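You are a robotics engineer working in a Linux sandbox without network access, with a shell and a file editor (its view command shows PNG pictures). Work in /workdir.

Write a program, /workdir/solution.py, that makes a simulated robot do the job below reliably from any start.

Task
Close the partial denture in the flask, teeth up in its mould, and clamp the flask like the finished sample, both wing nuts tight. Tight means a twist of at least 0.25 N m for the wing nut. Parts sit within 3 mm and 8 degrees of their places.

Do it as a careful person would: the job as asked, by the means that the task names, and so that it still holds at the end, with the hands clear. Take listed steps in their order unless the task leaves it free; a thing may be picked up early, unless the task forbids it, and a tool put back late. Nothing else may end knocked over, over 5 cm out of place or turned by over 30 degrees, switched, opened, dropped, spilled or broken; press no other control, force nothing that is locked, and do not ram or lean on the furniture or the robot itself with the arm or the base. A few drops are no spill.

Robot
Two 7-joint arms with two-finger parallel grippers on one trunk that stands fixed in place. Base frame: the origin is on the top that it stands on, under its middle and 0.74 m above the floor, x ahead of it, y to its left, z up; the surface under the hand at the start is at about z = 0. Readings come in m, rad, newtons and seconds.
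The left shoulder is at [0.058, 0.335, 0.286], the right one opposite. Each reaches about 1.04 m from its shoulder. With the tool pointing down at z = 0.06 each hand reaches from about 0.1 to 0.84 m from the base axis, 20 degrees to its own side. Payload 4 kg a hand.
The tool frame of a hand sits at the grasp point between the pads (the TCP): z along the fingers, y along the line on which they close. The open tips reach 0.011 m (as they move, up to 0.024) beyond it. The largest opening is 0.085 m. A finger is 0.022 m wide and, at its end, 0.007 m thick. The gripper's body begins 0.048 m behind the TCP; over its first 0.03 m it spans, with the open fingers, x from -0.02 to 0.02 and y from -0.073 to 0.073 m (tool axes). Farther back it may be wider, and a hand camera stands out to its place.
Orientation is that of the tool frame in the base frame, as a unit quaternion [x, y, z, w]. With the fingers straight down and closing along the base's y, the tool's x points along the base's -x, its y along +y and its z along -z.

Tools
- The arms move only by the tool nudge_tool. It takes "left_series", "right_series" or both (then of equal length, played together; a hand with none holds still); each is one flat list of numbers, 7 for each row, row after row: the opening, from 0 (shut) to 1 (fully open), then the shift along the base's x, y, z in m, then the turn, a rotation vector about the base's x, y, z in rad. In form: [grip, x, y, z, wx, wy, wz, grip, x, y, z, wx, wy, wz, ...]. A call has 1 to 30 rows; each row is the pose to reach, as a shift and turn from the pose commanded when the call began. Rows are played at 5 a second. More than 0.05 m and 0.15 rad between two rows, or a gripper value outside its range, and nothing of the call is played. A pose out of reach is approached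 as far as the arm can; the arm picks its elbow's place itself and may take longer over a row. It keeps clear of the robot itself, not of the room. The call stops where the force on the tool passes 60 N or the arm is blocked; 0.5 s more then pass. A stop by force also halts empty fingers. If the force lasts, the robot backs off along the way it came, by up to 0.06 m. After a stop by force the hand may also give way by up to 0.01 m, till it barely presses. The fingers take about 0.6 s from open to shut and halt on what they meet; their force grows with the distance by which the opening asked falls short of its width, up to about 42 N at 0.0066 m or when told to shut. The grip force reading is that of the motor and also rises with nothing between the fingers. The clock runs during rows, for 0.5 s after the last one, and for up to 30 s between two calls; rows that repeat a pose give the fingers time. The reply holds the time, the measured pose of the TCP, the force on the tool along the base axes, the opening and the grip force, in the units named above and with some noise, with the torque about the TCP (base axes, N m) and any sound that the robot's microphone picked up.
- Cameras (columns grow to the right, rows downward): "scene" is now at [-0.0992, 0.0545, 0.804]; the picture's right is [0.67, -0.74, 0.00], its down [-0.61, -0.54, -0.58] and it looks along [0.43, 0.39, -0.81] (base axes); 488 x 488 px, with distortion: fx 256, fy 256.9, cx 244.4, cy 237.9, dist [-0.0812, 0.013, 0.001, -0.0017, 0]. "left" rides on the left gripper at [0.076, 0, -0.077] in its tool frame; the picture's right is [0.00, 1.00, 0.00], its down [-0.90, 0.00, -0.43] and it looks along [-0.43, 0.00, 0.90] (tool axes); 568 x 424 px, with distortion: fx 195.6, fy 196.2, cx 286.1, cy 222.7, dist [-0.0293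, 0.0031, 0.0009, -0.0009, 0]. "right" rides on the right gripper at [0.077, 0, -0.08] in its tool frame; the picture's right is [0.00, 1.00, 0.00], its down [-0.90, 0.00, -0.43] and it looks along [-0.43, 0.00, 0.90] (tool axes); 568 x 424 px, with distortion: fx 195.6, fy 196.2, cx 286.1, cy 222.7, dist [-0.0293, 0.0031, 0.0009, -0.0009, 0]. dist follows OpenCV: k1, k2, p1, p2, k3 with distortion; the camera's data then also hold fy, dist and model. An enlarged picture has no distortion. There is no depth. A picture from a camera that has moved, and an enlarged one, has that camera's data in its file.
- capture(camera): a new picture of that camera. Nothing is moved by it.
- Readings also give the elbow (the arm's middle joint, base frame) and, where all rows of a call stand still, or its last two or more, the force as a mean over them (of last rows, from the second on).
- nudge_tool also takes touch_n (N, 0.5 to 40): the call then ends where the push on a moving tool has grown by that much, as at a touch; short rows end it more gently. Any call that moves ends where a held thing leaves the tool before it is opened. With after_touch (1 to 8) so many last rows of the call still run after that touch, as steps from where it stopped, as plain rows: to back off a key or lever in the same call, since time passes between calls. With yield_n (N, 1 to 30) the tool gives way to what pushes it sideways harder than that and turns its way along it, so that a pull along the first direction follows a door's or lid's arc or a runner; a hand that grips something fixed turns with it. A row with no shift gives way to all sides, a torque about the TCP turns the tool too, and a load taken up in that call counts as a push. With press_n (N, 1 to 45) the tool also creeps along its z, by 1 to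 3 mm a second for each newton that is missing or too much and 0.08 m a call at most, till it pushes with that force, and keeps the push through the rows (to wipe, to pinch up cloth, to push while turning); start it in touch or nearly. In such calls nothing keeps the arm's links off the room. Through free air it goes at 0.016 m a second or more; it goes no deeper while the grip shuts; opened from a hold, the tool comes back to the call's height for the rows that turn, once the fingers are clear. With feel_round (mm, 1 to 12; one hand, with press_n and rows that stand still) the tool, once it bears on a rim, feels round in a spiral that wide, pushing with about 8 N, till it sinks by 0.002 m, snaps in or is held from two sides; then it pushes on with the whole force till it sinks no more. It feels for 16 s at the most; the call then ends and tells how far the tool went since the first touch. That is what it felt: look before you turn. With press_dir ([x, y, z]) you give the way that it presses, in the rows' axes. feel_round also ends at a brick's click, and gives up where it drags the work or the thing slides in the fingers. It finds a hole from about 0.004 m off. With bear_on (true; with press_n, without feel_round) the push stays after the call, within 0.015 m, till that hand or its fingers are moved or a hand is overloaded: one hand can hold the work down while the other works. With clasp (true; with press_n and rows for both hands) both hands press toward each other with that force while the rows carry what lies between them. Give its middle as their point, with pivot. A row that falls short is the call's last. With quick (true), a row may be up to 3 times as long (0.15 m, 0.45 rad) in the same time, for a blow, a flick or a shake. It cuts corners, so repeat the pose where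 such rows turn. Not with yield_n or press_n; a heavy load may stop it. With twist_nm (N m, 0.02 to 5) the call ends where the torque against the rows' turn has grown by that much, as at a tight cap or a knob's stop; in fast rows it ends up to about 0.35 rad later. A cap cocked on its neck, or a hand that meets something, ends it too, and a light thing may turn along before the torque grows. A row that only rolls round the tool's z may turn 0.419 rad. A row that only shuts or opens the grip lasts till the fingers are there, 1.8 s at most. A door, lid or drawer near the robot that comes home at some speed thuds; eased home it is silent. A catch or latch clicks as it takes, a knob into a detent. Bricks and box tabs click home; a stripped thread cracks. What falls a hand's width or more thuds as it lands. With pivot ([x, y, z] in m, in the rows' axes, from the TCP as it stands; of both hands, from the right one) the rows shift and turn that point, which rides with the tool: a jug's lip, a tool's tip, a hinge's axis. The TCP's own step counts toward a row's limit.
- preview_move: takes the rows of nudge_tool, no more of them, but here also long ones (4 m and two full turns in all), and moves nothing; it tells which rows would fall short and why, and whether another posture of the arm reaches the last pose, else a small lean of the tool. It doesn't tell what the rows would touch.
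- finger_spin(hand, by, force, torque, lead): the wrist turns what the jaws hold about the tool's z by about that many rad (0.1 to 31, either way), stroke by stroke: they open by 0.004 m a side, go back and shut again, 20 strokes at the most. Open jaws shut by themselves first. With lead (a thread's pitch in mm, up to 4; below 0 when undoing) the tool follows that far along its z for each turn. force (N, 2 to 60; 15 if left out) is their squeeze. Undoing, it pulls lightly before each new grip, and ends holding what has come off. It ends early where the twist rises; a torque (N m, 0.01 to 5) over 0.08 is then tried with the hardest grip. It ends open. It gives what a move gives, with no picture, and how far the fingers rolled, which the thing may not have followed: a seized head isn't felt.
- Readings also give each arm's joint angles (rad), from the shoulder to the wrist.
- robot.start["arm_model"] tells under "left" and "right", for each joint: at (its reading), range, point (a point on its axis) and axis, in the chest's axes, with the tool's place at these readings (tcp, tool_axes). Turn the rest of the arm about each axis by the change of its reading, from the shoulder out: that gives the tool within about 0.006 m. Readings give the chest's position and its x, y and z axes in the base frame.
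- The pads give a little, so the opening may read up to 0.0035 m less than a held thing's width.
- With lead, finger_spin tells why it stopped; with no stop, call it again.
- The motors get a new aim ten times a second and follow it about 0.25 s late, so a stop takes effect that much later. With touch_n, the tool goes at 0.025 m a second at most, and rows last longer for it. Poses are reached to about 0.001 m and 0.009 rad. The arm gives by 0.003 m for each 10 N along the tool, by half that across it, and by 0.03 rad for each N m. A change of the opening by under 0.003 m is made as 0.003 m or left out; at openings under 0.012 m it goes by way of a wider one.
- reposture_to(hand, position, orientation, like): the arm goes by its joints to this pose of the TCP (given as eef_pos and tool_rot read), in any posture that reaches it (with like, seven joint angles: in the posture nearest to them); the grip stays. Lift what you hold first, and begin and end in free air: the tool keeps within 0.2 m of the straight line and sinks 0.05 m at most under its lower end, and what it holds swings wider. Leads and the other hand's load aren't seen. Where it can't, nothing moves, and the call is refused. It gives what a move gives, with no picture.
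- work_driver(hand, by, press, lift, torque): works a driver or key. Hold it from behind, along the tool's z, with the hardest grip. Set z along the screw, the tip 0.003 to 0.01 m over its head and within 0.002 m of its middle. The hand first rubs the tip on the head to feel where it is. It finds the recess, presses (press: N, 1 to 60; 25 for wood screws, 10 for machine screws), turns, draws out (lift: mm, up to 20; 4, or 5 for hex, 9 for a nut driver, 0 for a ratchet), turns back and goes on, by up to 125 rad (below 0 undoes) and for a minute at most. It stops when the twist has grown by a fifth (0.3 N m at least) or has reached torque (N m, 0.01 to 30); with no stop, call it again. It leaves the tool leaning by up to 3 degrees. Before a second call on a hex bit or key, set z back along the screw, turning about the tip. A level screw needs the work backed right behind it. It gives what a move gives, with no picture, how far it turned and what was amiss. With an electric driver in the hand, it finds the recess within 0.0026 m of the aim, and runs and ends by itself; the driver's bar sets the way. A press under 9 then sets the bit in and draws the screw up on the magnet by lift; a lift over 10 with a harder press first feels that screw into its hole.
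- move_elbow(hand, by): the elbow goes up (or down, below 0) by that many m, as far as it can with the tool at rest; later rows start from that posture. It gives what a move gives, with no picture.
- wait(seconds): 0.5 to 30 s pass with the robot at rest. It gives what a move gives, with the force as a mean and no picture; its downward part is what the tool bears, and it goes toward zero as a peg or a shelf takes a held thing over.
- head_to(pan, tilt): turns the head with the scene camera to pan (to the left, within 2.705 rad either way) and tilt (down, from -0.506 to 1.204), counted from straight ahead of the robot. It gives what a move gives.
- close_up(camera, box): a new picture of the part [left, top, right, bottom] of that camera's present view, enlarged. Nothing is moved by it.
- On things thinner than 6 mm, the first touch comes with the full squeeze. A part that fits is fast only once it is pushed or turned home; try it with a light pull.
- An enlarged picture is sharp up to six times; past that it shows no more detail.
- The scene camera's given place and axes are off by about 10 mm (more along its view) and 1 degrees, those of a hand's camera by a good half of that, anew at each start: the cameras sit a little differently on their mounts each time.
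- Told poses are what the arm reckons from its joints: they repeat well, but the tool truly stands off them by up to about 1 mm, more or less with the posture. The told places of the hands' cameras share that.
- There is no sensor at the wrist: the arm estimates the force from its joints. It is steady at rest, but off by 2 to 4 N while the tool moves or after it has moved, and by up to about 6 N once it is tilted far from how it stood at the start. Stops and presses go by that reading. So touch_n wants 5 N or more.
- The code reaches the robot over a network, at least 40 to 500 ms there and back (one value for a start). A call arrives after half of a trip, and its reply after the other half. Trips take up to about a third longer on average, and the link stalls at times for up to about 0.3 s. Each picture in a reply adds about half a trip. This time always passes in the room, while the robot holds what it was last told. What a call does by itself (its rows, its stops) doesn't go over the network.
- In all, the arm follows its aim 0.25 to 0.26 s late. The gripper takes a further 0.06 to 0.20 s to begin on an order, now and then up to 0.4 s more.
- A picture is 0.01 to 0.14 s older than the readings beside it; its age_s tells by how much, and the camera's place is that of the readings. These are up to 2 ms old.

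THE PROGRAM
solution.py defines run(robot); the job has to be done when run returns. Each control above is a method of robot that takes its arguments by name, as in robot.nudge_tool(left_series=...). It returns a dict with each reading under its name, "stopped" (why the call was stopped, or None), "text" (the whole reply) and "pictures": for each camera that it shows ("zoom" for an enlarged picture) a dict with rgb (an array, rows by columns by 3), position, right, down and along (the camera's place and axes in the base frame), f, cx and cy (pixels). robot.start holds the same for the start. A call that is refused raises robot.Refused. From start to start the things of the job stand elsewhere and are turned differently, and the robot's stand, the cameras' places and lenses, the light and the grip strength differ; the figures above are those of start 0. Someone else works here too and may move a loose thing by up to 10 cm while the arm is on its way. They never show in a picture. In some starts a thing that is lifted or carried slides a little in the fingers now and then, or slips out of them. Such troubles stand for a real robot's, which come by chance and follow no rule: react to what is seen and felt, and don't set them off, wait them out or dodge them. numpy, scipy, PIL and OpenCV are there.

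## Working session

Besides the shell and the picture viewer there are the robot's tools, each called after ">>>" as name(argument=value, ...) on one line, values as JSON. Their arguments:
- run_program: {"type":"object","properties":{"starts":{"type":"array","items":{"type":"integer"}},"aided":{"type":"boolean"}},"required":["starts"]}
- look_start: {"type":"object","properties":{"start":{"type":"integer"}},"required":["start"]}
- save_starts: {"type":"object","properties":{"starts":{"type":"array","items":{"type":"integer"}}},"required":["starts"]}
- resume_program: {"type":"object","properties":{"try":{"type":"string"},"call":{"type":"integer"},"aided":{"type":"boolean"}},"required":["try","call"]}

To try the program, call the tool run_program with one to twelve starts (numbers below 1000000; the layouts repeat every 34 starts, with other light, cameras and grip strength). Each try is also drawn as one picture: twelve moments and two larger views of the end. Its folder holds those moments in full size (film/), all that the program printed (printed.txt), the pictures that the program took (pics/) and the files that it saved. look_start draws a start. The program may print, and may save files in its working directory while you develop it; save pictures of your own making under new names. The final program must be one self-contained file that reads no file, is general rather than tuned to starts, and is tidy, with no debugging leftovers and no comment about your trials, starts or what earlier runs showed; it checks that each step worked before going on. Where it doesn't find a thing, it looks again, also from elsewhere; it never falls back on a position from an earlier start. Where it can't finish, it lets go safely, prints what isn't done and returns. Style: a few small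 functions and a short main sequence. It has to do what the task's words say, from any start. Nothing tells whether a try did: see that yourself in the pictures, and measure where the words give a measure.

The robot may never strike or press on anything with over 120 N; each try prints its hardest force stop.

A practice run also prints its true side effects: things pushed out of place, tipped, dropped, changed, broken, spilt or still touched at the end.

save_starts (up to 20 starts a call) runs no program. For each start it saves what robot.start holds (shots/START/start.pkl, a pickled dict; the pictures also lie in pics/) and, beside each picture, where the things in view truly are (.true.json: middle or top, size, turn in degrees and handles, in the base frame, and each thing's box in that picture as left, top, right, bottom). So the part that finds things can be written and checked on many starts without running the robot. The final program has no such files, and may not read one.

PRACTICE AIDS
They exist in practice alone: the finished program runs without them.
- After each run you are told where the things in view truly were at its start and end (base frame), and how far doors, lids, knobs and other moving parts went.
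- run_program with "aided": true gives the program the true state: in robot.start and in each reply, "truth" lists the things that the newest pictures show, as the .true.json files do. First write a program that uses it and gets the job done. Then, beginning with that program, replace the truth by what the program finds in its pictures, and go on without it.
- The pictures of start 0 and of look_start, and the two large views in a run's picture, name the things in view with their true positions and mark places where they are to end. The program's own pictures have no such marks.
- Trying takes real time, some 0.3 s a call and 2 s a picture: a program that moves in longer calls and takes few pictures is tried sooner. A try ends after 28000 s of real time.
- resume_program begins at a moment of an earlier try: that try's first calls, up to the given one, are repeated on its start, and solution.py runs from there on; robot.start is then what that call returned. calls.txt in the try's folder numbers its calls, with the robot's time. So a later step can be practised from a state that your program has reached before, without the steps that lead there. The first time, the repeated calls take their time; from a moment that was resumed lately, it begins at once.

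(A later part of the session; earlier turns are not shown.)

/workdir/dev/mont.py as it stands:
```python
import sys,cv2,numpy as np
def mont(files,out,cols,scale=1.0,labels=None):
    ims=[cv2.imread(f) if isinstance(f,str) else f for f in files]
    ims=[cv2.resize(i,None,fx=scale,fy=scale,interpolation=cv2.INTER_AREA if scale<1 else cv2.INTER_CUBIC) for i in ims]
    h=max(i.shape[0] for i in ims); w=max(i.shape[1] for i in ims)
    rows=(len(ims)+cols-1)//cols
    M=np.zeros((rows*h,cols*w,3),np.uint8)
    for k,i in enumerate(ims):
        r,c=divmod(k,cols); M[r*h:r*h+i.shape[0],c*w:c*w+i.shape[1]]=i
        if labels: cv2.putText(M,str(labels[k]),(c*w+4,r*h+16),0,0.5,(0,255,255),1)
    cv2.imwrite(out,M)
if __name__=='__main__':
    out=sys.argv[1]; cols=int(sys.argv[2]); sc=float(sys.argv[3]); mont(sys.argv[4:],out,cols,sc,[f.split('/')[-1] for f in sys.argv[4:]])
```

View /workdir/dev/m1.png

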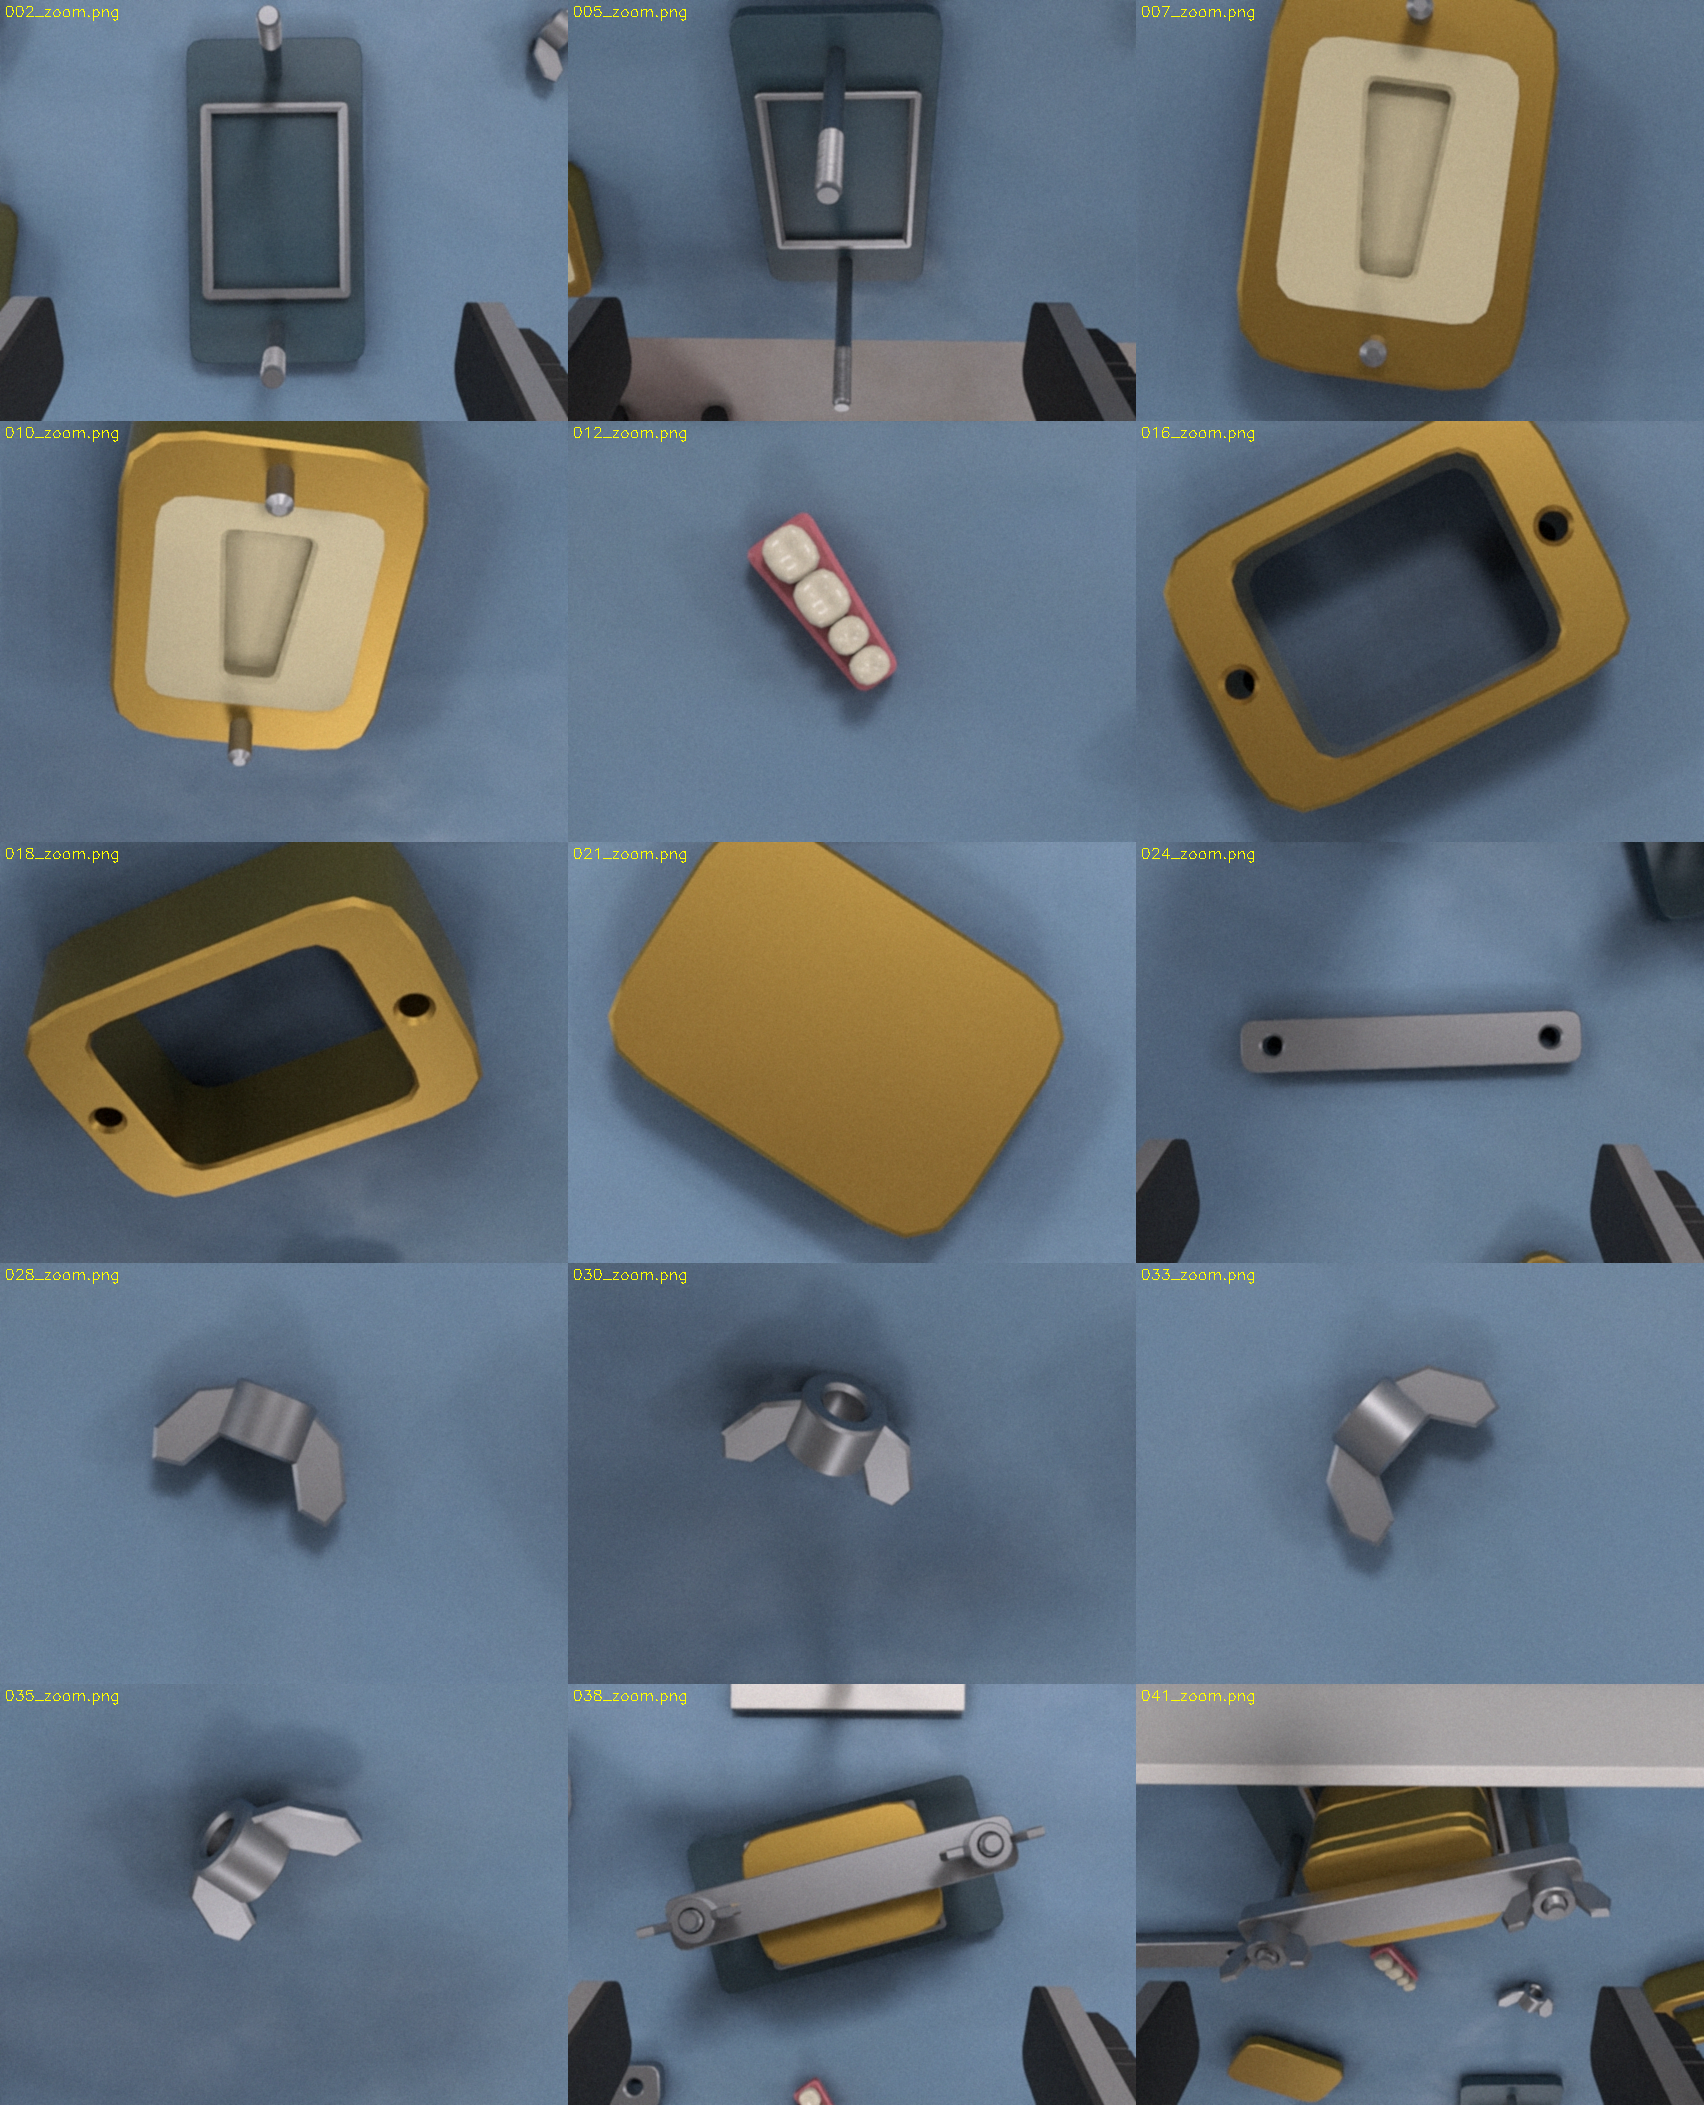

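```bash
cd /workdir; cat > dev/lib0.py <<'E'
import numpy as np, os, pickle, json
from scipy.spatial.transform import Rotation as Rot
CAM=np.array([0.076,0,-0.077]); ALONG=np.array([-0.43,0,0.903])
def down(yaw, tilt=0.0):
    return Rot.from_euler('z', yaw) * Rot.from_quat([0,1,0,0]) * Rot.from_euler('y', tilt)
class Bot:
    def __init__(s,robot):
        s.r=robot; s.last=robot.start; s.n=0; s.grip={h:min(1,robot.start[h+'_width']/0.085) for h in('left','right')}
    def call(s,name,**k):
        r=getattr(s.r,name)(**k)
        if 't' in r: s.last=r
        return r
    def pose(s,h): return np.array(s.last[h+'_eef_pos']),Rot.from_quat(s.last[h+'_tool_rot'])
    def brief(s,h):
        l=s.last
        return f"t={l['t']} p={l[h+'_eef_pos']} q={l[h+'_tool_rot']} F={l[h+'_wrist_force']} T={l[h+'_ft_torque']} w={l[h+'_width']} g={l[h+'_gripper_force']} J={l[h+'_joint angles']} stop={l['stopped']}"
    def extra(s,r):
        return [l for l in r['text'].split('\n') if not l.startswith(('t:','left_','right_','chest','head'))]
    def move(s,h,p,R=None,step=0.04,rstep=0.12,grip=None,hold=0,**k):
        if grip is not None: s.grip[h]=grip
        p0,R0=s.pose(h); R=R0 if R is None else R
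        d=np.array(p)-p0; w=(R*R0.inv()).as_rotvec()
        n=int(max(1,np.ceil(np.linalg.norm(d)/step),np.ceil(np.linalg.norm(w)/rstep)))
        if n>30-hold:
            f=(29-hold)/n
            r=s.move(h,p0+d*f,Rot.from_rotvec(w*f)*R0,step,rstep,**k)
            if r['stopped']: return r
            return s.move(h,p,R,step,rstep,hold=hold,**k)
        rows=[[s.grip[h],*(d*i/n),*(w*i/n)] for i in list(range(1,n+1))+[n]*hold]
        return s.call('nudge_tool',**{h+'_series':[float(x) for r in rows for x in r]},**k)
    def jaw(s,h,g,n=1):
        s.grip[h]=g
        return s.call('nudge_tool',**{h+'_series':[g,0,0,0,0,0,0]*n})
    def zoom(s,h,p,rad,name):
        t,R=s.pose(h); c=t+R.apply(CAM); v=np.array(p)-c
        x=v@R.apply([0,1,0]); y=v@R.apply([-0.903,0,-0.43]); z=v@R.apply(ALONG)
        u,v_=286+195.6*x/z,222+196*y/z; w=max(36,195.6*rad/z)
        box=[max(0,u-w*4/3),max(0,v_-w),min(568,u+w*4/3),min(424,v_+w)]
        r=s.call('close_up',camera=h,box=[float(b) for b in box])
        pic=dict(r['pictures']['zoom']); pic['tcp']=s.last[h+'_eef_pos']; pic['quat']=s.last[h+'_tool_rot']; pic['joints']=s.last[h+'_joint angles']; pic['box']=box
        s.n+=1; pickle.dump(pic,open(f'v{s.n:03d}_{name}.pkl','wb')); return r
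E
cat > solution.py <<'E'
import sys; sys.path.insert(0,'/workdir/dev')
from lib0 import *
def run(robot):
    b=Bot(robot); h='left'
    things = {'lower':((0.467,0.446,0.02),0.05,0.08),'clamp':((0.429,0.599,0.04),0.085,0.15),'nut2':((0.353,0.73,0.009),0.025,0.07),'ring':((0.246,0.714,0.012),0.05,0.08),'denture':((0.223,0.511,0.008),0.025,0.08),
      'lid':((0.338,0.425,0.008),0.05,0.08)}
    first=True
    for n,(p,rad,z) in things.items():
        t,R=b.pose(h)
        b.move(h,[t[0],t[1],0.17]); b.move(h,[p[0],p[1],0.17],down(0))
        r=b.move(h,[p[0],p[1],z],down(0))
        if first: print(r['text'], r.keys(), r['pictures'].keys())
        for yaw in (0,0.8,1.6,2.4,3.1,1.6,0):
            r=b.move(h,[p[0],p[1],z],down(-yaw))
            print(n,yaw,b.brief(h),b.extra(r))
            if yaw!=1.6 or b.n%6==2: r=b.zoom(h,p,rad,n)
            if first: print(r.keys()); first=False
    # bar from the side
    b.move(h,[0.34,0.42,0.12],down(0)); 
    for yaw,tilt in ((0,0.44),(0,0.7),(-1,0.5),(-2.2,0.1),(-3.1,0)):
        r=b.move(h,[0.30,0.36,0.12],down(yaw,tilt)); print(b.brief(h),b.extra(r)); b.zoom(h,(0.211,0.355,0.005),0.08,'bar')
E
```

```text
(no output)
```

>>> run_program(starts=[0])

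```text
start 0: the program ran to its end; ended at 137 s after 107 calls; force stops 0; side effects: none; picture: runs/005_start0/film.png
truly, at the start (base frame, m): flask clamp middle [0.429, 0.599, 0.047], turned 1.0 degrees; lower flask half middle [0.467, 0.446, 0.016], turned 173.0 degrees; partial denture middle [0.223, 0.511, 0.008], turned -144.0 degrees; flask ring middle [0.246, 0.714, 0.012], turned -63.0 degrees; flask lid middle [0.338, 0.425, 0.008], turned 58.0 degrees; pressure bar middle [0.211, 0.355, 0.005], turned 92.0 degrees; wing nut middle [0.254, 0.597, 0.009], turned 69.0 degrees; wing nut middle [0.353, 0.73, 0.009], turned 139.0 degrees; folded yellow t-shirt middle [0.352, -0.105, 0.031], turned 91.0 degrees; folded yellow t-shirt middle [0.349, -0.109, 0.01], turned 89.0 degrees; finished sample middle [0.104, 0.52, 0.049], turned 105.0 degrees
truly, at the end (base frame, m): flask clamp middle [0.429, 0.599, 0.047], turned 1.0 degrees; lower flask half middle [0.473, 0.5, 0.016], turned 171.0 degrees; partial denture middle [0.223, 0.511, 0.008], turned -144.0 degrees; flask ring middle [0.246, 0.714, 0.012], turned -63.0 degrees; flask lid middle [0.338, 0.425, 0.008], turned 58.0 degrees; pressure bar middle [0.211, 0.355, 0.005], turned 92.0 degrees; wing nut middle [0.254, 0.597, 0.009], turned 69.0 degrees; wing nut middle [0.353, 0.73, 0.009], turned 139.0 degrees; finished sample middle [0.104, 0.52, 0.049], turned 105.0 degrees; folded yellow t-shirt middle [0.352, -0.105, 0.031], turned 91.0 degrees; folded yellow t-shirt middle [0.349, -0.109, 0.01], turned 89.0 degrees; sample sign middle [-0.011, 0.52, 0.081], turned 90.0 degrees; pumice tub middle [-0.036, 0.21, 0.05], turned 110.0 degrees
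.9, -0.5, -0.6] T=[0.14, -0.16, -0.09] w=0.0851 g=0.0 J=[-0.553, 0.414, -0.278, 2.304, 0.255, 0.45, -1.468] stop=None ["left joints allow a turn about the tool's z of: [5.76, -3.142]"]
lid 2.4 t=116.6 p=[0.3379, 0.4251, 0.0803] q=[0.932, 0.363, -0.003, -0.001] F=[-0.6, -1.2, -0.4] T=[0.27, -0.13, -0.18] w=0.0851 g=0.1 J=[-0.707, 0.447, -0.48, 2.293, 0.436, 0.492, -0.869] stop=None ["left joints allow a turn about the tool's z of: [4.887, -3.84]"]
lid 3.1 t=118.5 p=[0.3382, 0.4249, 0.079] q=[1.0, 0.024, -0.001, 0.0] F=[-0.5, 1.0, -0.4] T=[-0.11, -0.15, 0.09] w=0.0851 g=0.0 J=[-0.857, 0.503, -0.689, 2.293, 0.639, 0.541, -0.384] stop=None ["left joints allow a turn about the tool's z of: [4.189, -4.538]"]
lid 1.6 t=121.9 p=[0.3379, 0.4254, 0.0805] q=[0.719, 0.695, 0.002, 0.001] F=[-1.1, -0.7, 0.7] T=[0.21, -0.01, -0.07] w=0.0851 g=0.1 J=[-0.538, 0.408, -0.258, 2.309, 0.237, 0.443, -1.452] stop=None ["left joints allow a turn about the tool's z of: [5.76, -3.142]"]
lid 0 t=125.3 p=[0.3375, 0.4248, 0.0801] q=[0.002, 1.0, 0.0, 0.0] F=[-2.4, 0.1, -0.3] T=[0.0, -0.28, 0.04] w=0.0851 g=0.1 J=[-0.187, 0.393, 0.187, 2.32, -0.166, 0.442, -2.63] stop=None ["left joints allow a turn about the tool's z of: [6.283, -1.571]"]
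t=127.9 p=[0.3005, 0.3601, 0.1198] q=[0.001, 0.976, 0.0, -0.218] F=[-1.7, 0.4, -0.2] T=[-0.05, -0.16, -0.28] w=0.0851 g=0.0 J=[0.122, 0.487, 0.279, 2.063, -0.073, 1.045, -2.936] stop=None ["left joints allow a turn about the tool's z of: [6.283, -0.873]"]
t=129.3 p=[0.3002, 0.3602, 0.1201] q=[0.0, 0.94, 0.001, -0.342] F=[-2.8, 0.4, 0.0] T=[0.03, -0.2, -0.11] w=0.0851 g=0.1 J=[0.202, 0.693, 0.403, 1.878, -0.124, 1.312, -2.861] stop=None ["left joints allow a turn about the tool's z of: [6.283, -0.698]"]
t=131.9 p=[0.2999, 0.3594, 0.12] q=[0.465, 0.849, 0.117, -0.219] F=[-1.2, -0.2, -1.3] T=[0.03, -0.15, -0.23] w=0.0851 g=0.0 J=[0.49, 0.449, 0.269, 2.192, 0.29, 0.906, -2.588] stop=None ["left joints allow a turn about the tool's z of: [6.283, -1.222]"]
t=134.9 p=[0.2999, 0.361, 0.1201] q=[0.889, 0.454, 0.047, -0.023] F=[-1.0, 1.5, -0.3] T=[-0.16, -0.15, 0.04] w=0.0851 g=0.0 J=[-0.188, 0.164, -0.18, 2.464, 0.255, 0.464, -1.157] stop=None ["left joints allow a turn about the tool's z of: [5.76, -3.491]"]
t=137.3 p=[0.3003, 0.3599, 0.1198] q=[1.0, 0.02, -0.003, 0.001] F=[-2.4, -0.5, -0.6] T=[0.08, -0.28, -0.06] w=0.0851 g=0.0 J=[-0.48, 0.222, -0.405, 2.393, 0.162, 0.555, -0.094] stop=None ["left joints allow a turn about the tool's z of: [4.712, -4.363]"]
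```

```bash
cd /workdir/runs/005_start0; head -c 6000 printed.txt; ls *.pkl | tr '\n' ' '; ls pics | wc -l
```

```text
t: 4.0
left_eef_pos: [0.4666, 0.4468, 0.0787]
left_tool_rot: [0.001, 1.0, -0.004, 0.0]
left_wrist_force: [-0.9, -0.4, 0.4]
left_ft_torque: [0.02, 0.03, -0.15]
left_width: 0.0851
left_gripper_force: 0.1
left_joint angles: [-0.058, 0.593, 0.328, 1.911, -0.298, 0.688, -2.573]
left_elbow: [0.296, 0.3491, 0.633]
right_eef_pos: [0.3745, 0.0356, 0.3065]
right_tool_rot: [0.0, 1.0, 0.001, 0.0]
right_wrist_force: [0.1, 0.0, 0.0]
right_ft_torque: [0.0, 0.02, 0.0]
right_width: 0.0851
right_gripper_force: 0.0
right_joint angles: [0.871, 0.421, 0.023, 1.323, -0.009, 1.396, 2.292]
right_elbow: [0.175, -0.2019, 0.6702]
left joints allow a turn about the tool's z of: [6.283, -1.222]
chest position: [0.0001, -0.0, 0.2858]
chest axes: [[1.0, 0.0, 0.0], [0.0, 1.0, 0.0], [0.0, 0.0, 1.0]]
head pan, tilt: [0.731, 0.948] dict_keys(['stopped', 'text', 't', 'left_eef_pos', 'left_tool_rot', 'left_wrist_force', 'left_ft_torque', 'left_width', 'left_gripper_force', 'left_joint angles', 'left_elbow', 'right_eef_pos', 'right_tool_rot', 'right_wrist_force', 'right_ft_torque', 'right_width', 'right_gripper_force', 'right_joint angles', 'right_elbow', "left joints allow a turn about the tool's z of", 'chest position', 'chest axes', 'head pan, tilt', 'pictures']) dict_keys([])
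lower 0 t=4.8 p=[0.4671, 0.4458, 0.0806] q=[0.0, 1.0, 0.003, 0.001] F=[-0.8, -0.5, 0.3] T=[0.04, -0.07, -0.08] w=0.0851 g=0.2 J=[-0.038, 0.59, 0.339, 1.915, -0.29, 0.682, -2.59] stop=None ["left joints allow a turn about the tool's z of: [6.283, -1.222]"]
dict_keys(['stopped', 'text', '3.36 times; it has an f, cx and cy of its own', 'pictures'])
lower 0.8 t=7.0 p=[0.4663, 0.446, 0.0804] q=[0.389, 0.921, 0.0, -0.001] F=[-0.4, -0.1, -0.7] T=[0.07, -0.01, 0.03] w=0.0851 g=0.1 J=[-0.208, 0.578, 0.103, 1.904, -0.089, 0.667, -1.977] stop=None ["left joints allow a turn about the tool's z of: [6.109, -1.92]"]
lower 1.6 t=9.2 p=[0.4672, 0.4463, 0.0804] q=[0.716, 0.698, 0.0, 0.001] F=[-0.3, 0.9, -1.2] T=[-0.26, 0.02, -0.14] w=0.0851 g=0.1 J=[-0.356, 0.585, -0.105, 1.897, 0.089, 0.663, -1.346] stop=None ["left joints allow a turn about the tool's z of: [5.411, -2.793]"]
lower 2.4 t=11.4 p=[0.4678, 0.4457, 0.0798] q=[0.933, 0.361, -0.001, 0.0] F=[-0.1, 0.0, -1.4] T=[-0.06, -0.11, -0.01] w=0.0851 g=0.1 J=[-0.508, 0.613, -0.332, 1.888, 0.3, 0.689, -0.74] stop=None ["left joints allow a turn about the tool's z of: [4.538, -3.665]"]
lower 3.1 t=13.3 p=[0.4666, 0.4461, 0.0796] q=[1.0, 0.022, 0.002, 0.001] F=[-1.5, 1.0, -0.9] T=[-0.09, -0.35, -0.17] w=0.0851 g=0.1 J=[-0.649, 0.653, -0.536, 1.892, 0.482, 0.724, -0.208] stop=None ["left joints allow a turn about the tool's z of: [3.84, -4.363]"]
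lower 1.6 t=16.7 p=[0.4678, 0.4458, 0.0801] q=[0.717, 0.697, -0.001, 0.002] F=[-1.1, 1.2, -0.8] T=[-0.17, -0.05, -0.12] w=0.0851 g=0.0 J=[-0.363, 0.586, -0.115, 1.897, 0.098, 0.663, -1.353] stop=None ["left joints allow a turn about the tool's z of: [5.411, -2.793]"]
lower 0 t=20.1 p=[0.4658, 0.4464, 0.0796] q=[0.001, 1.0, -0.004, -0.002] F=[-1.0, -0.6, -1.6] T=[-0.09, -0.04, -0.1] w=0.0851 g=0.0 J=[-0.052, 0.593, 0.339, 1.909, -0.307, 0.695, -2.564] stop=None ["left joints allow a turn about the tool's z of: [6.283, -1.222]"]
clamp 0 t=26.2 p=[0.4286, 0.5998, 0.1502] q=[-0.001, 1.0, 0.002, -0.001] F=[-0.5, 0.2, -0.7] T=[-0.06, -0.03, 0.04] w=0.0851 g=0.1 J=[-0.346, 0.536, 0.424, 1.723, -0.258, 0.939, -2.272] stop=None ["left joints allow a turn about the tool's z of: [6.283, -1.571]"]
clamp 0.8 t=28.4 p=[0.4284, 0.5993, 0.1499] q=[0.39, 0.921, -0.001, 0.0] F=[-0.2, 0.2, -0.9] T=[0.1, 0.02, -0.21] w=0.0851 g=0.1 J=[-0.501, 0.518, 0.195, 1.716, -0.122, 0.922, -1.593] stop=None ["left joints allow a turn about the tool's z of: [5.76, -2.269]"]
clamp 1.6 t=30.8 p=[0.4293, 0.5989, 0.15] q=[0.718, 0.696, -0.002, 0.001] F=[-0.7, 0.8, -1.3] T=[-0.16, -0.06, -0.14] w=0.0851 g=0.0 J=[-0.632, 0.52, 0.002, 1.707, -0.005, 0.92, -0.902] stop=None ["left joints allow a turn about the tool's z of: [4.887, -3.142]"]
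clamp 2.4 t=32.9 p=[0.4289, 0.5993, 0.1497] q=[0.933, 0.36, 0.0, 0.001] F=[-1.1, -0.1, 0.9] T=[0.11, 0.06, -0.08] w=0.0851 g=0.0 J=[-0.782, 0.532, -0.218, 1.705, 0.136, 0.92, -0.227] stop=None ["left joints allow a turn about the tool's z of: [4.189, -4.014]"]
clamp 3.1 t=34.9 p=[0.429, 0.5993, 0.1502] q=[1.0, 0.022, 0.0, -0.001] F=[-1.2, 0.0, 0.2] T=[-0.1, -0.17, -0.01] w=0.0851 g=0.1 J=[-0.909, 0.559, -0.415, 1.702, 0.271, 0.937, 0.346] stop=None ["left joints allow a turn about the tool's z of: [3.491, -4.712]"]
clamp 1.6 t=38.3 p=[0.429, 0.5984, 0.1499] q=[0.716, 0.698, 0.003, 0.001] F=[-1.5, -1.0, -1.1] T=[0.2, -0.18, -0.01] w=0.0851 g=0.1 J=[-0.648, 0.513, -0.023, 1.719, 0.014, 0.902, -0.927] stop=None ["left joints allow a turn about the tool's z of: [4.887, -3.142]"]
clamp 0 t=41.7 p=[0.4293, 0.5988, 0.1501] q=[0.0, 1.0, 0.0, 0.0] F=[-0.8, 0.9, -0.3] T=[-0.06, -0.12, -0.12] w=0.0851 g=0.1 J=[-0.361, 0.532, 0.401, 1.723, -0.25, 0.935, -2.279] stop=None ["left joints allow a turn about the tool's z of: [6.283, -1.571]"]
nut2 0 t=46.9 p=[0.3534, 0.7297, 0.0696] q=[0.002, 1.0, -0.003, -0.001] F=[-1.6, -0.3, 0.9] T=[-0.05, -0.3, -0.15] w=0.0851 g=0.0 J=[-0.71, 0.735, 0.368, 1.656, -0.339, 0.82, -1.913] stop=None ["left joints allow a turn about the tool's z of: [6.109, -1.745]"]
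nut2 0.8 t=49.1 p=[0.3527, 0.7303, 0.0699] q=[0.391, 0.921, 0.002, 0.002] F=[-1.1, -0.1, -0.5] T=[0.08, -0.14, 0.05] w=0.0851 g=0.1 J=[-0.855, 0.712, 0.141, 1.66, -0.136, 0.775, -1.279] stop=None ["left joints allow a turn about the tool's z of: [5.411, -2.443]"]
nut2 1.6 t=51.2 p=[0.3528, 0.7298, 0.0701] q=[0.716, 0.698, 0.001, -0.001] F=[0.6, -0.2, -0.7] T=[0.26, 0.11, -0.02] w=0.0851 g=0.0 J=[-0.976, 0.714, -0.056, 1.653, 0.054, 0.775, -0.651] stop=None ["left joints allow a turn about the tool's z of: [4.538, -3.316]"]
nut2 2.4 t=53.4 p=[0.3527, 0.7301, 0.0698] q=[0.933, 0.36, 0.0, -0.002] F=[-1.0, 1.5, -0.1] T=[0.06, -0.14, -0.11] w=0.0851 g=0.0 J=[-1.114, 0.738, -0.279, 1.646, 0.269, 0.794, -0.021v001_lower.pkl v002_lower.pkl v003_lower.pkl v004_lower.pkl v005_lower.pkl v006_lower.pkl v007_clamp.pkl v008_clamp.pkl v009_clamp.pkl v010_clamp.pkl v011_clamp.pkl v012_clamp.pkl v013_nut2.pkl v014_nut2.pkl v015_nut2.pkl v016_nut2.pkl v017_nut2.pkl v018_nut2.pkl v019_ring.pkl v020_ring.pkl v021_ring.pkl v022_ring.pkl v023_ring.pkl v024_ring.pkl v025_denture.pkl v026_denture.pkl v027_denture.pkl v028_denture.pkl v029_denture.pkl v030_denture.pkl v031_lid.pkl v032_lid.pkl v033_lid.pkl v034_lid.pkl v035_lid.pkl v036_lid.pkl v037_bar.pkl v038_bar.pkl v039_bar.pkl v040_bar.pkl v041_bar.pkl 88
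```

View /workdir/runs/005_start0/film.png

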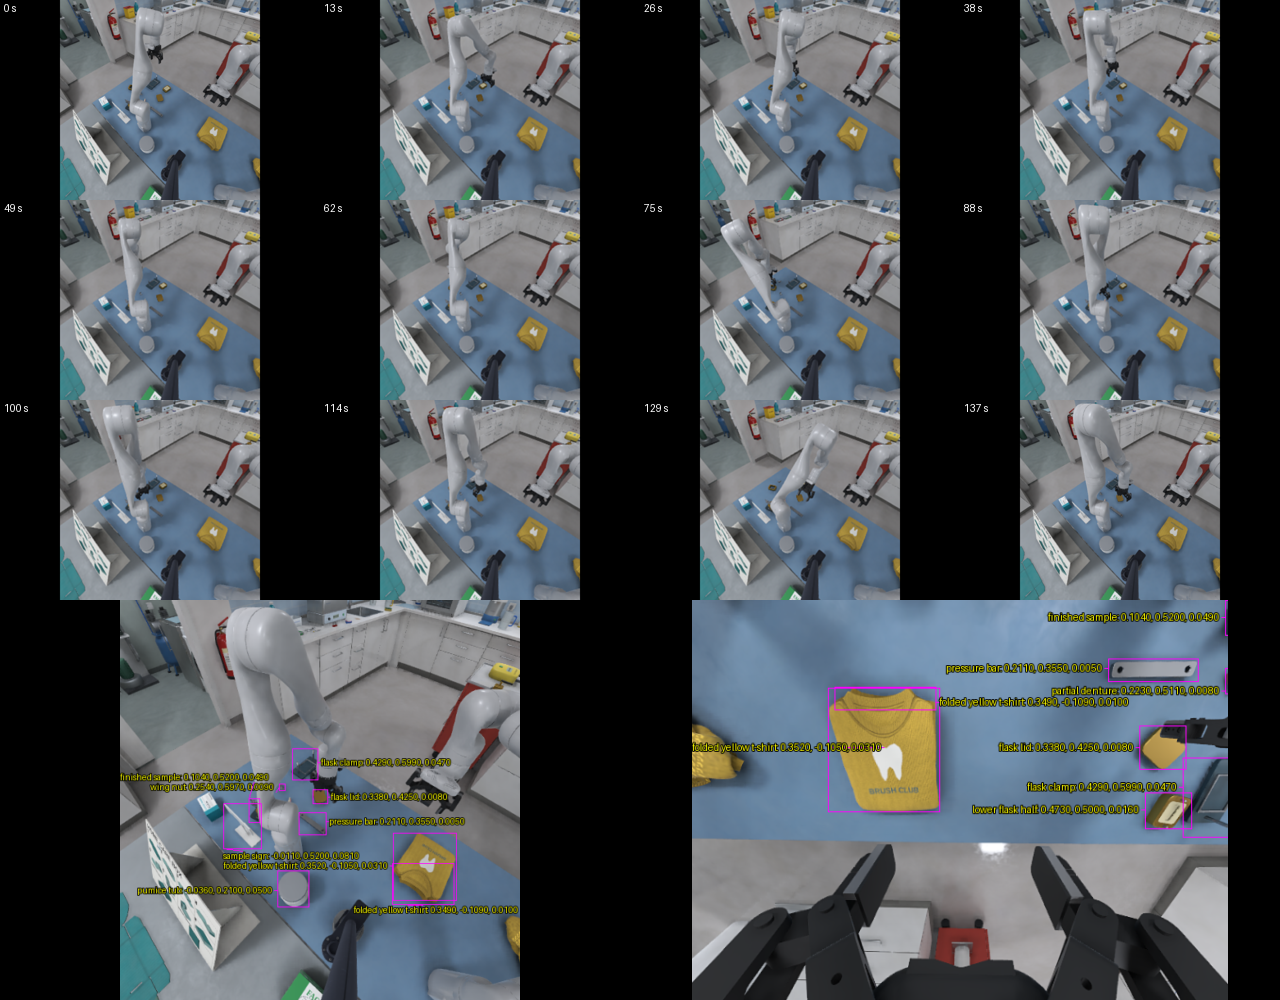

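```bash
cd /workdir; cat > dev/pk.py <<'E'
import sys,pickle,cv2,numpy as np
sys.path.insert(0,'/workdir/dev')
from mont import mont
out=sys.argv[1]; cols=int(sys.argv[2]); sc=float(sys.argv[3])
fs=sys.argv[4:]
mont([np.ascontiguousarray(pickle.load(open(f,'rb'))['rgb'][:,:,::-1]) for f in fs],out,cols,sc,[f.split('/')[-1] for f in fs])
E
python3 dev/pk.py dev/m1.png 4 0.8 runs/005_start0/v00*.pkl runs/005_start0/v01[0-6]*.pkl
```

```text
(no output)
```

View /workdir/dev/m1.png

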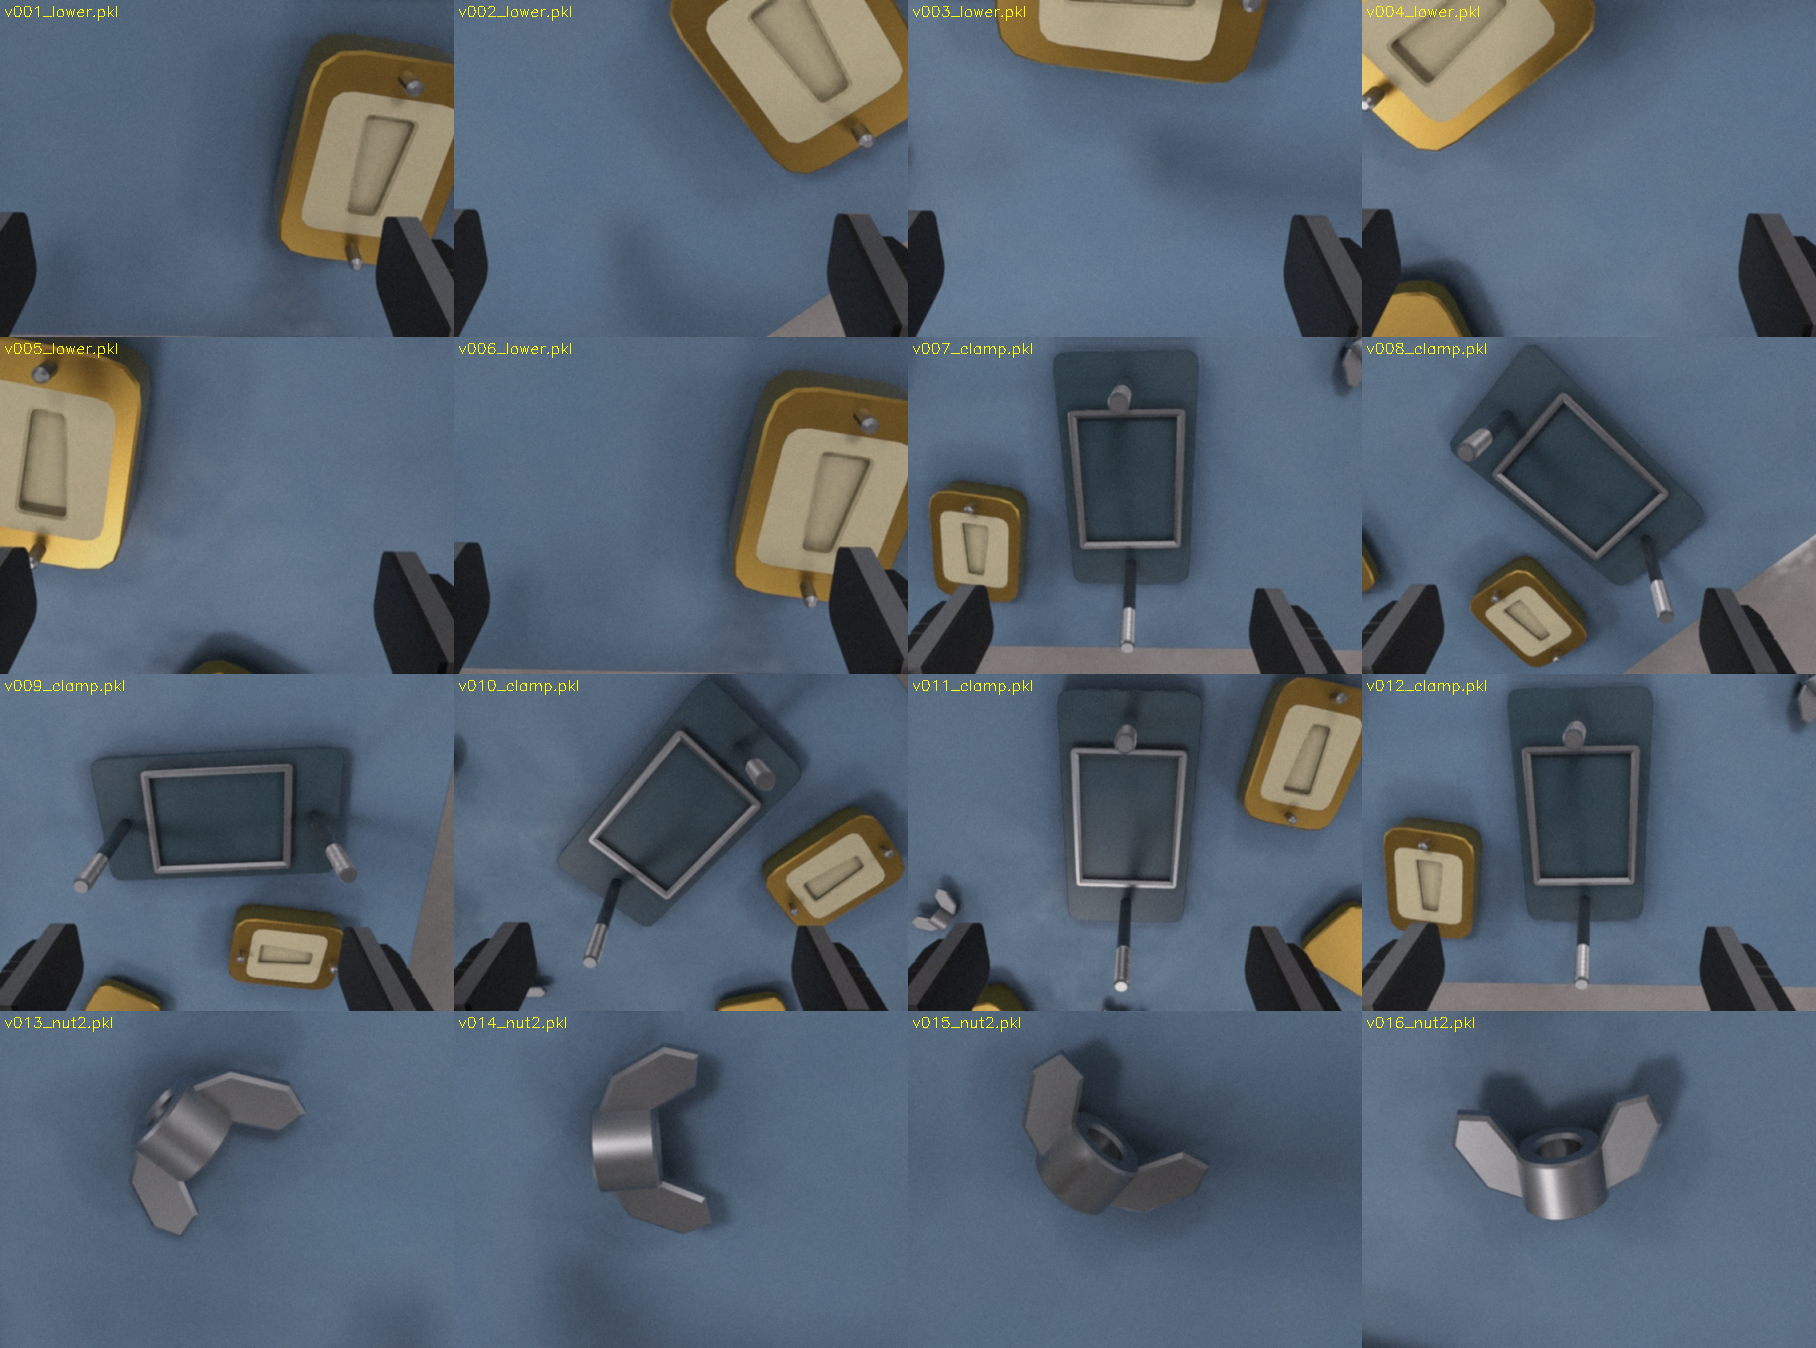

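```bash
cd /workdir; cat > dev/geo.py <<'E'
import pickle,glob,json,cv2,numpy as np
from scipy.spatial.transform import Rotation as Rot
from scipy.optimize import least_squares
CAMP=np.array([0.076,0,-0.077])
def load(pat): return [pickle.load(open(f,'rb')) for f in sorted(glob.glob(pat))]
def cam(p,cal):
    R=Rot.from_quat(p['quat']).as_matrix()
    A=np.stack([p['right'],p['down'],p['along']],1)
    U,_,V=np.linalg.svd(A); A=U@V
    return np.array(p['position'])+R@cal[:3], R@Rot.from_rotvec(cal[3:6]).as_matrix()@R.T@A
def proj(p,cal,X):
    c,A=cam(p,cal); v=(X-c)@A
    f=p['f']*(1+(cal[6] if len(cal)>6 else 0))
    return np.stack([p['cx']+f*v[...,0]/v[...,2],p['cy']+f*v[...,1]/v[...,2]],-1)
def ortho(p,cal,x,y,yaw,z,w,h,res):
    u,v=np.meshgrid(np.arange(-w,w+res/2,res),np.arange(h,-h-res/2,-res))
    c,s=np.cos(yaw),np.sin(yaw)
    X=np.stack([x+c*u-s*v,y+s*u+c*v,np.full_like(u,z)],-1)
    q=proj(p,cal,X).astype(np.float32)
    return cv2.remap(p['rgb'],q[...,0],q[...,1],cv2.INTER_CUBIC)
def grid(im,w,h,res,step=0.005):
    im=im.copy(); o=im.copy()
    for k in range(-int(w/step),int(w/step)+1):
        X=int(round((k*step+w)/res)); cv2.line(o,(X,0),(X,im.shape[0]),(255,0,0) if k%2==0 else (0,255,0),1)
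        if k%2==0: cv2.putText(im,str(int(round(k*step*1000))),(X+2,12),0,0.4,(255,255,255),1)
    for k in range(-int(h/step),int(h/step)+1):
        Y=int(round((h-k*step)/res)); cv2.line(o,(0,Y),(im.shape[1],Y),(255,0,0) if k%2==0 else (0,255,0),1)
        if k%2==0: cv2.putText(im,str(int(round(k*step*1000))),(2,Y-2),0,0.4,(255,255,255),1)
    return cv2.addWeighted(im,0.75,o,0.25,0)
def bgr(i): return np.ascontiguousarray(i[:,:,::-1])
E
cat > dev/cal0.py <<'E'
import sys; sys.path.insert(0,'dev')
from geo import *
from mont import mont
# lid silhouettes are ambiguous; use the ring's hole centres + clamp rim via plane alignment of gradient images
V=load('runs/005_start0/v*_ring.pkl')
print({k:v for k,v in V[0].items() if k!='rgb'})
cal=np.zeros(6)
mont([bgr(grid(ortho(p,cal,0.246,0.714,np.radians(-63),0.024,0.05,0.04,0.0002),0.05,0.04,0.0002)) for p in V],'dev/m1.png',3)
E
python3 dev/cal0.py
```

```text
{'position': array([0.1704, 0.7138, 0.1574]), 'right': array([-0.0056,  1.    ,  0.0025]), 'down': array([0.9033, 0.004 , 0.4291]), 'along': array([ 0.429 ,  0.0047, -0.9033]), 'f': 684.8, 'cx': 284.5, 'cy': 188.4, 'age_s': 0.083, 'tcp': [0.2466, 0.714, 0.08], 'quat': [-0.003, 1.0, 0.001, -0.001], 'joints': [-0.86, 0.602, 0.375, 1.901, -0.326, 0.698, -1.721], 'box': [np.float64(206.04476198066874), np.float64(169.1791295929611), np.float64(365.6373111348401), np.float64(288.87354145858967)]}
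```

View /workdir/dev/m1.png

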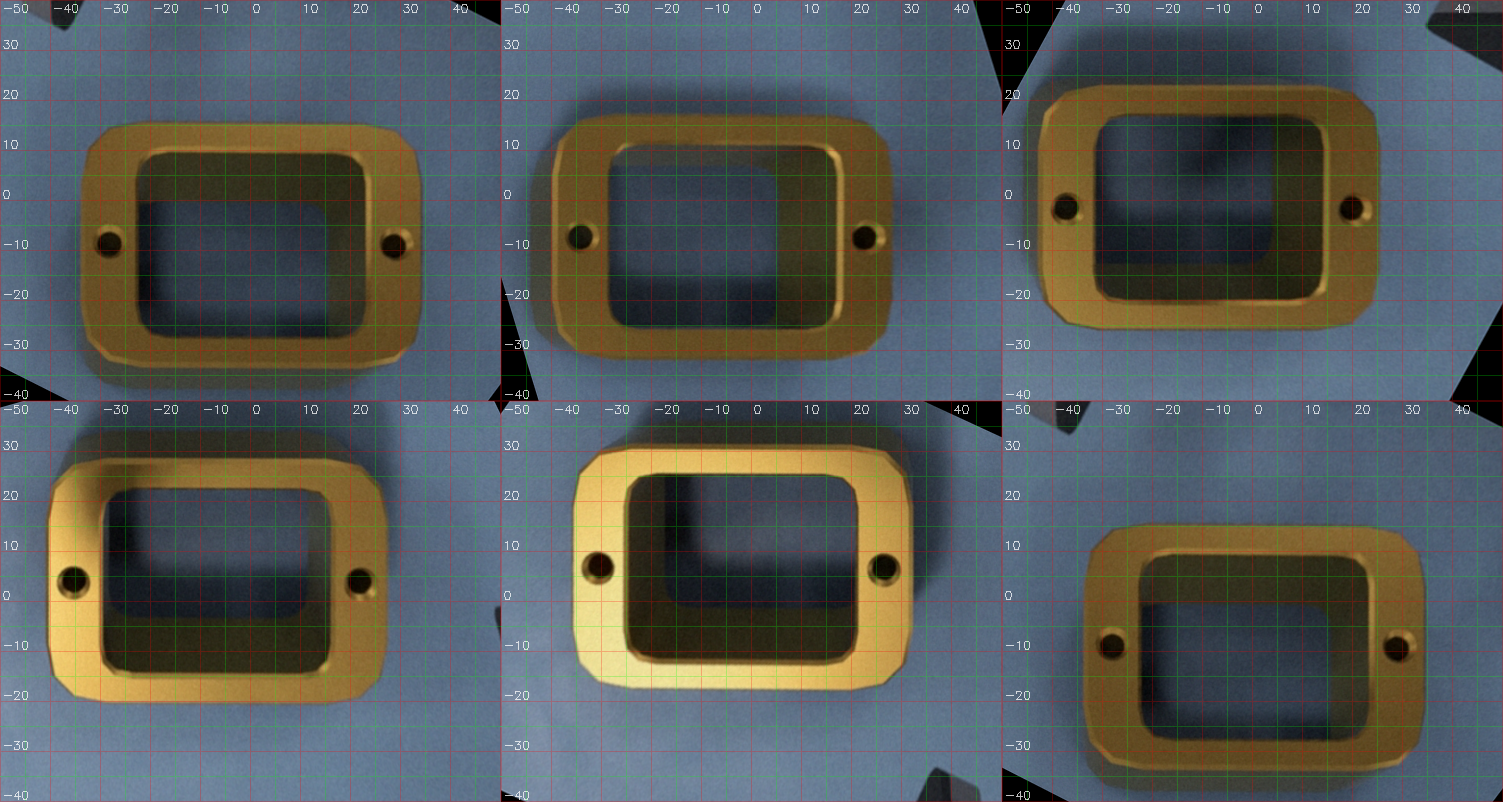

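```bash
cd /workdir; cat > dev/cal0.py <<'E'
import sys; sys.path.insert(0,'dev')
from geo import *
from mont import mont
V=load('runs/005_start0/v*_ring.pkl')
cal=np.zeros(6)
yaw=np.radians(-63); c,s=np.cos(yaw),np.sin(yaw)
obs=[]
guess=[[(-28.3,-8.8),(28.6,-9.2)],[(-34,-7.4),(22.6,-7.4)],[(-37,-1.3),(19.8,-1.6)],[(-35.4,3.8),(21.6,4)],[(-30.5,6.8),(26.5,6.6)],[(-28,-9),(28.8,-9.4)]]
for p,g in zip(V,guess):
    o=[]
    for u,v in g:
        X=np.array([0.246+(c*u-s*v)/1e3,0.714+(s*u+c*v)/1e3,0.024]); q=proj(p,cal,X)
        G=p['rgb'].astype(float).sum(2); yy,xx=np.mgrid[:G.shape[0],:G.shape[1]]
        m=((xx-q[0])**2+(yy-q[1])**2<18**2)
        m&=G<G[m].min()+45
        o.append([xx[m].mean(),yy[m].mean()])
    obs.append(o)
obs=np.array(obs)
def res(x):
    cal=x[:6]; X=np.array([[x[6]+k*x[9]*np.cos(x[8]),x[7]+k*x[9]*np.sin(x[8]),0.023] for k in(-1,1)])
    return np.r_[np.concatenate([(proj(p,cal,X)-o).ravel() for p,o in zip(V,obs)]),(x[9]-0.0325)*1e4,cal[3:]*30]
r=least_squares(res,np.r_[np.zeros(6),0.246,0.714,yaw,0.032],x_scale=1e-3); print(r.x.round(4),np.degrees(r.x[8]),r.fun.round(1))
np.save('dev/cal0.npy',r.x[:6]); cal=r.x[:6]
mont([bgr(grid(ortho(p,cal,r.x[6],r.x[7],r.x[8],0.024,0.045,0.032,0.0001),0.045,0.032,0.0001)) for p in V[2:]],'dev/m1.png',2)
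E
python3 dev/cal0.py
```

```text
[ 0.003   0.0061 -0.0176  0.0082 -0.0012 -0.0035  0.2446  0.714  -1.0976
  0.0325] -62.88677691401 [-0.8 -0.2 -0.3 -0.2  1.   0.8  0.4  0.1 -0.9  0.2 -0.9  0.6 -0.2 -0.4
  0.1 -0.2  0.  -0.   0.3 -0.4  0.3 -0.4  0.9  0.1  0.   0.2 -0.  -0.1]
```

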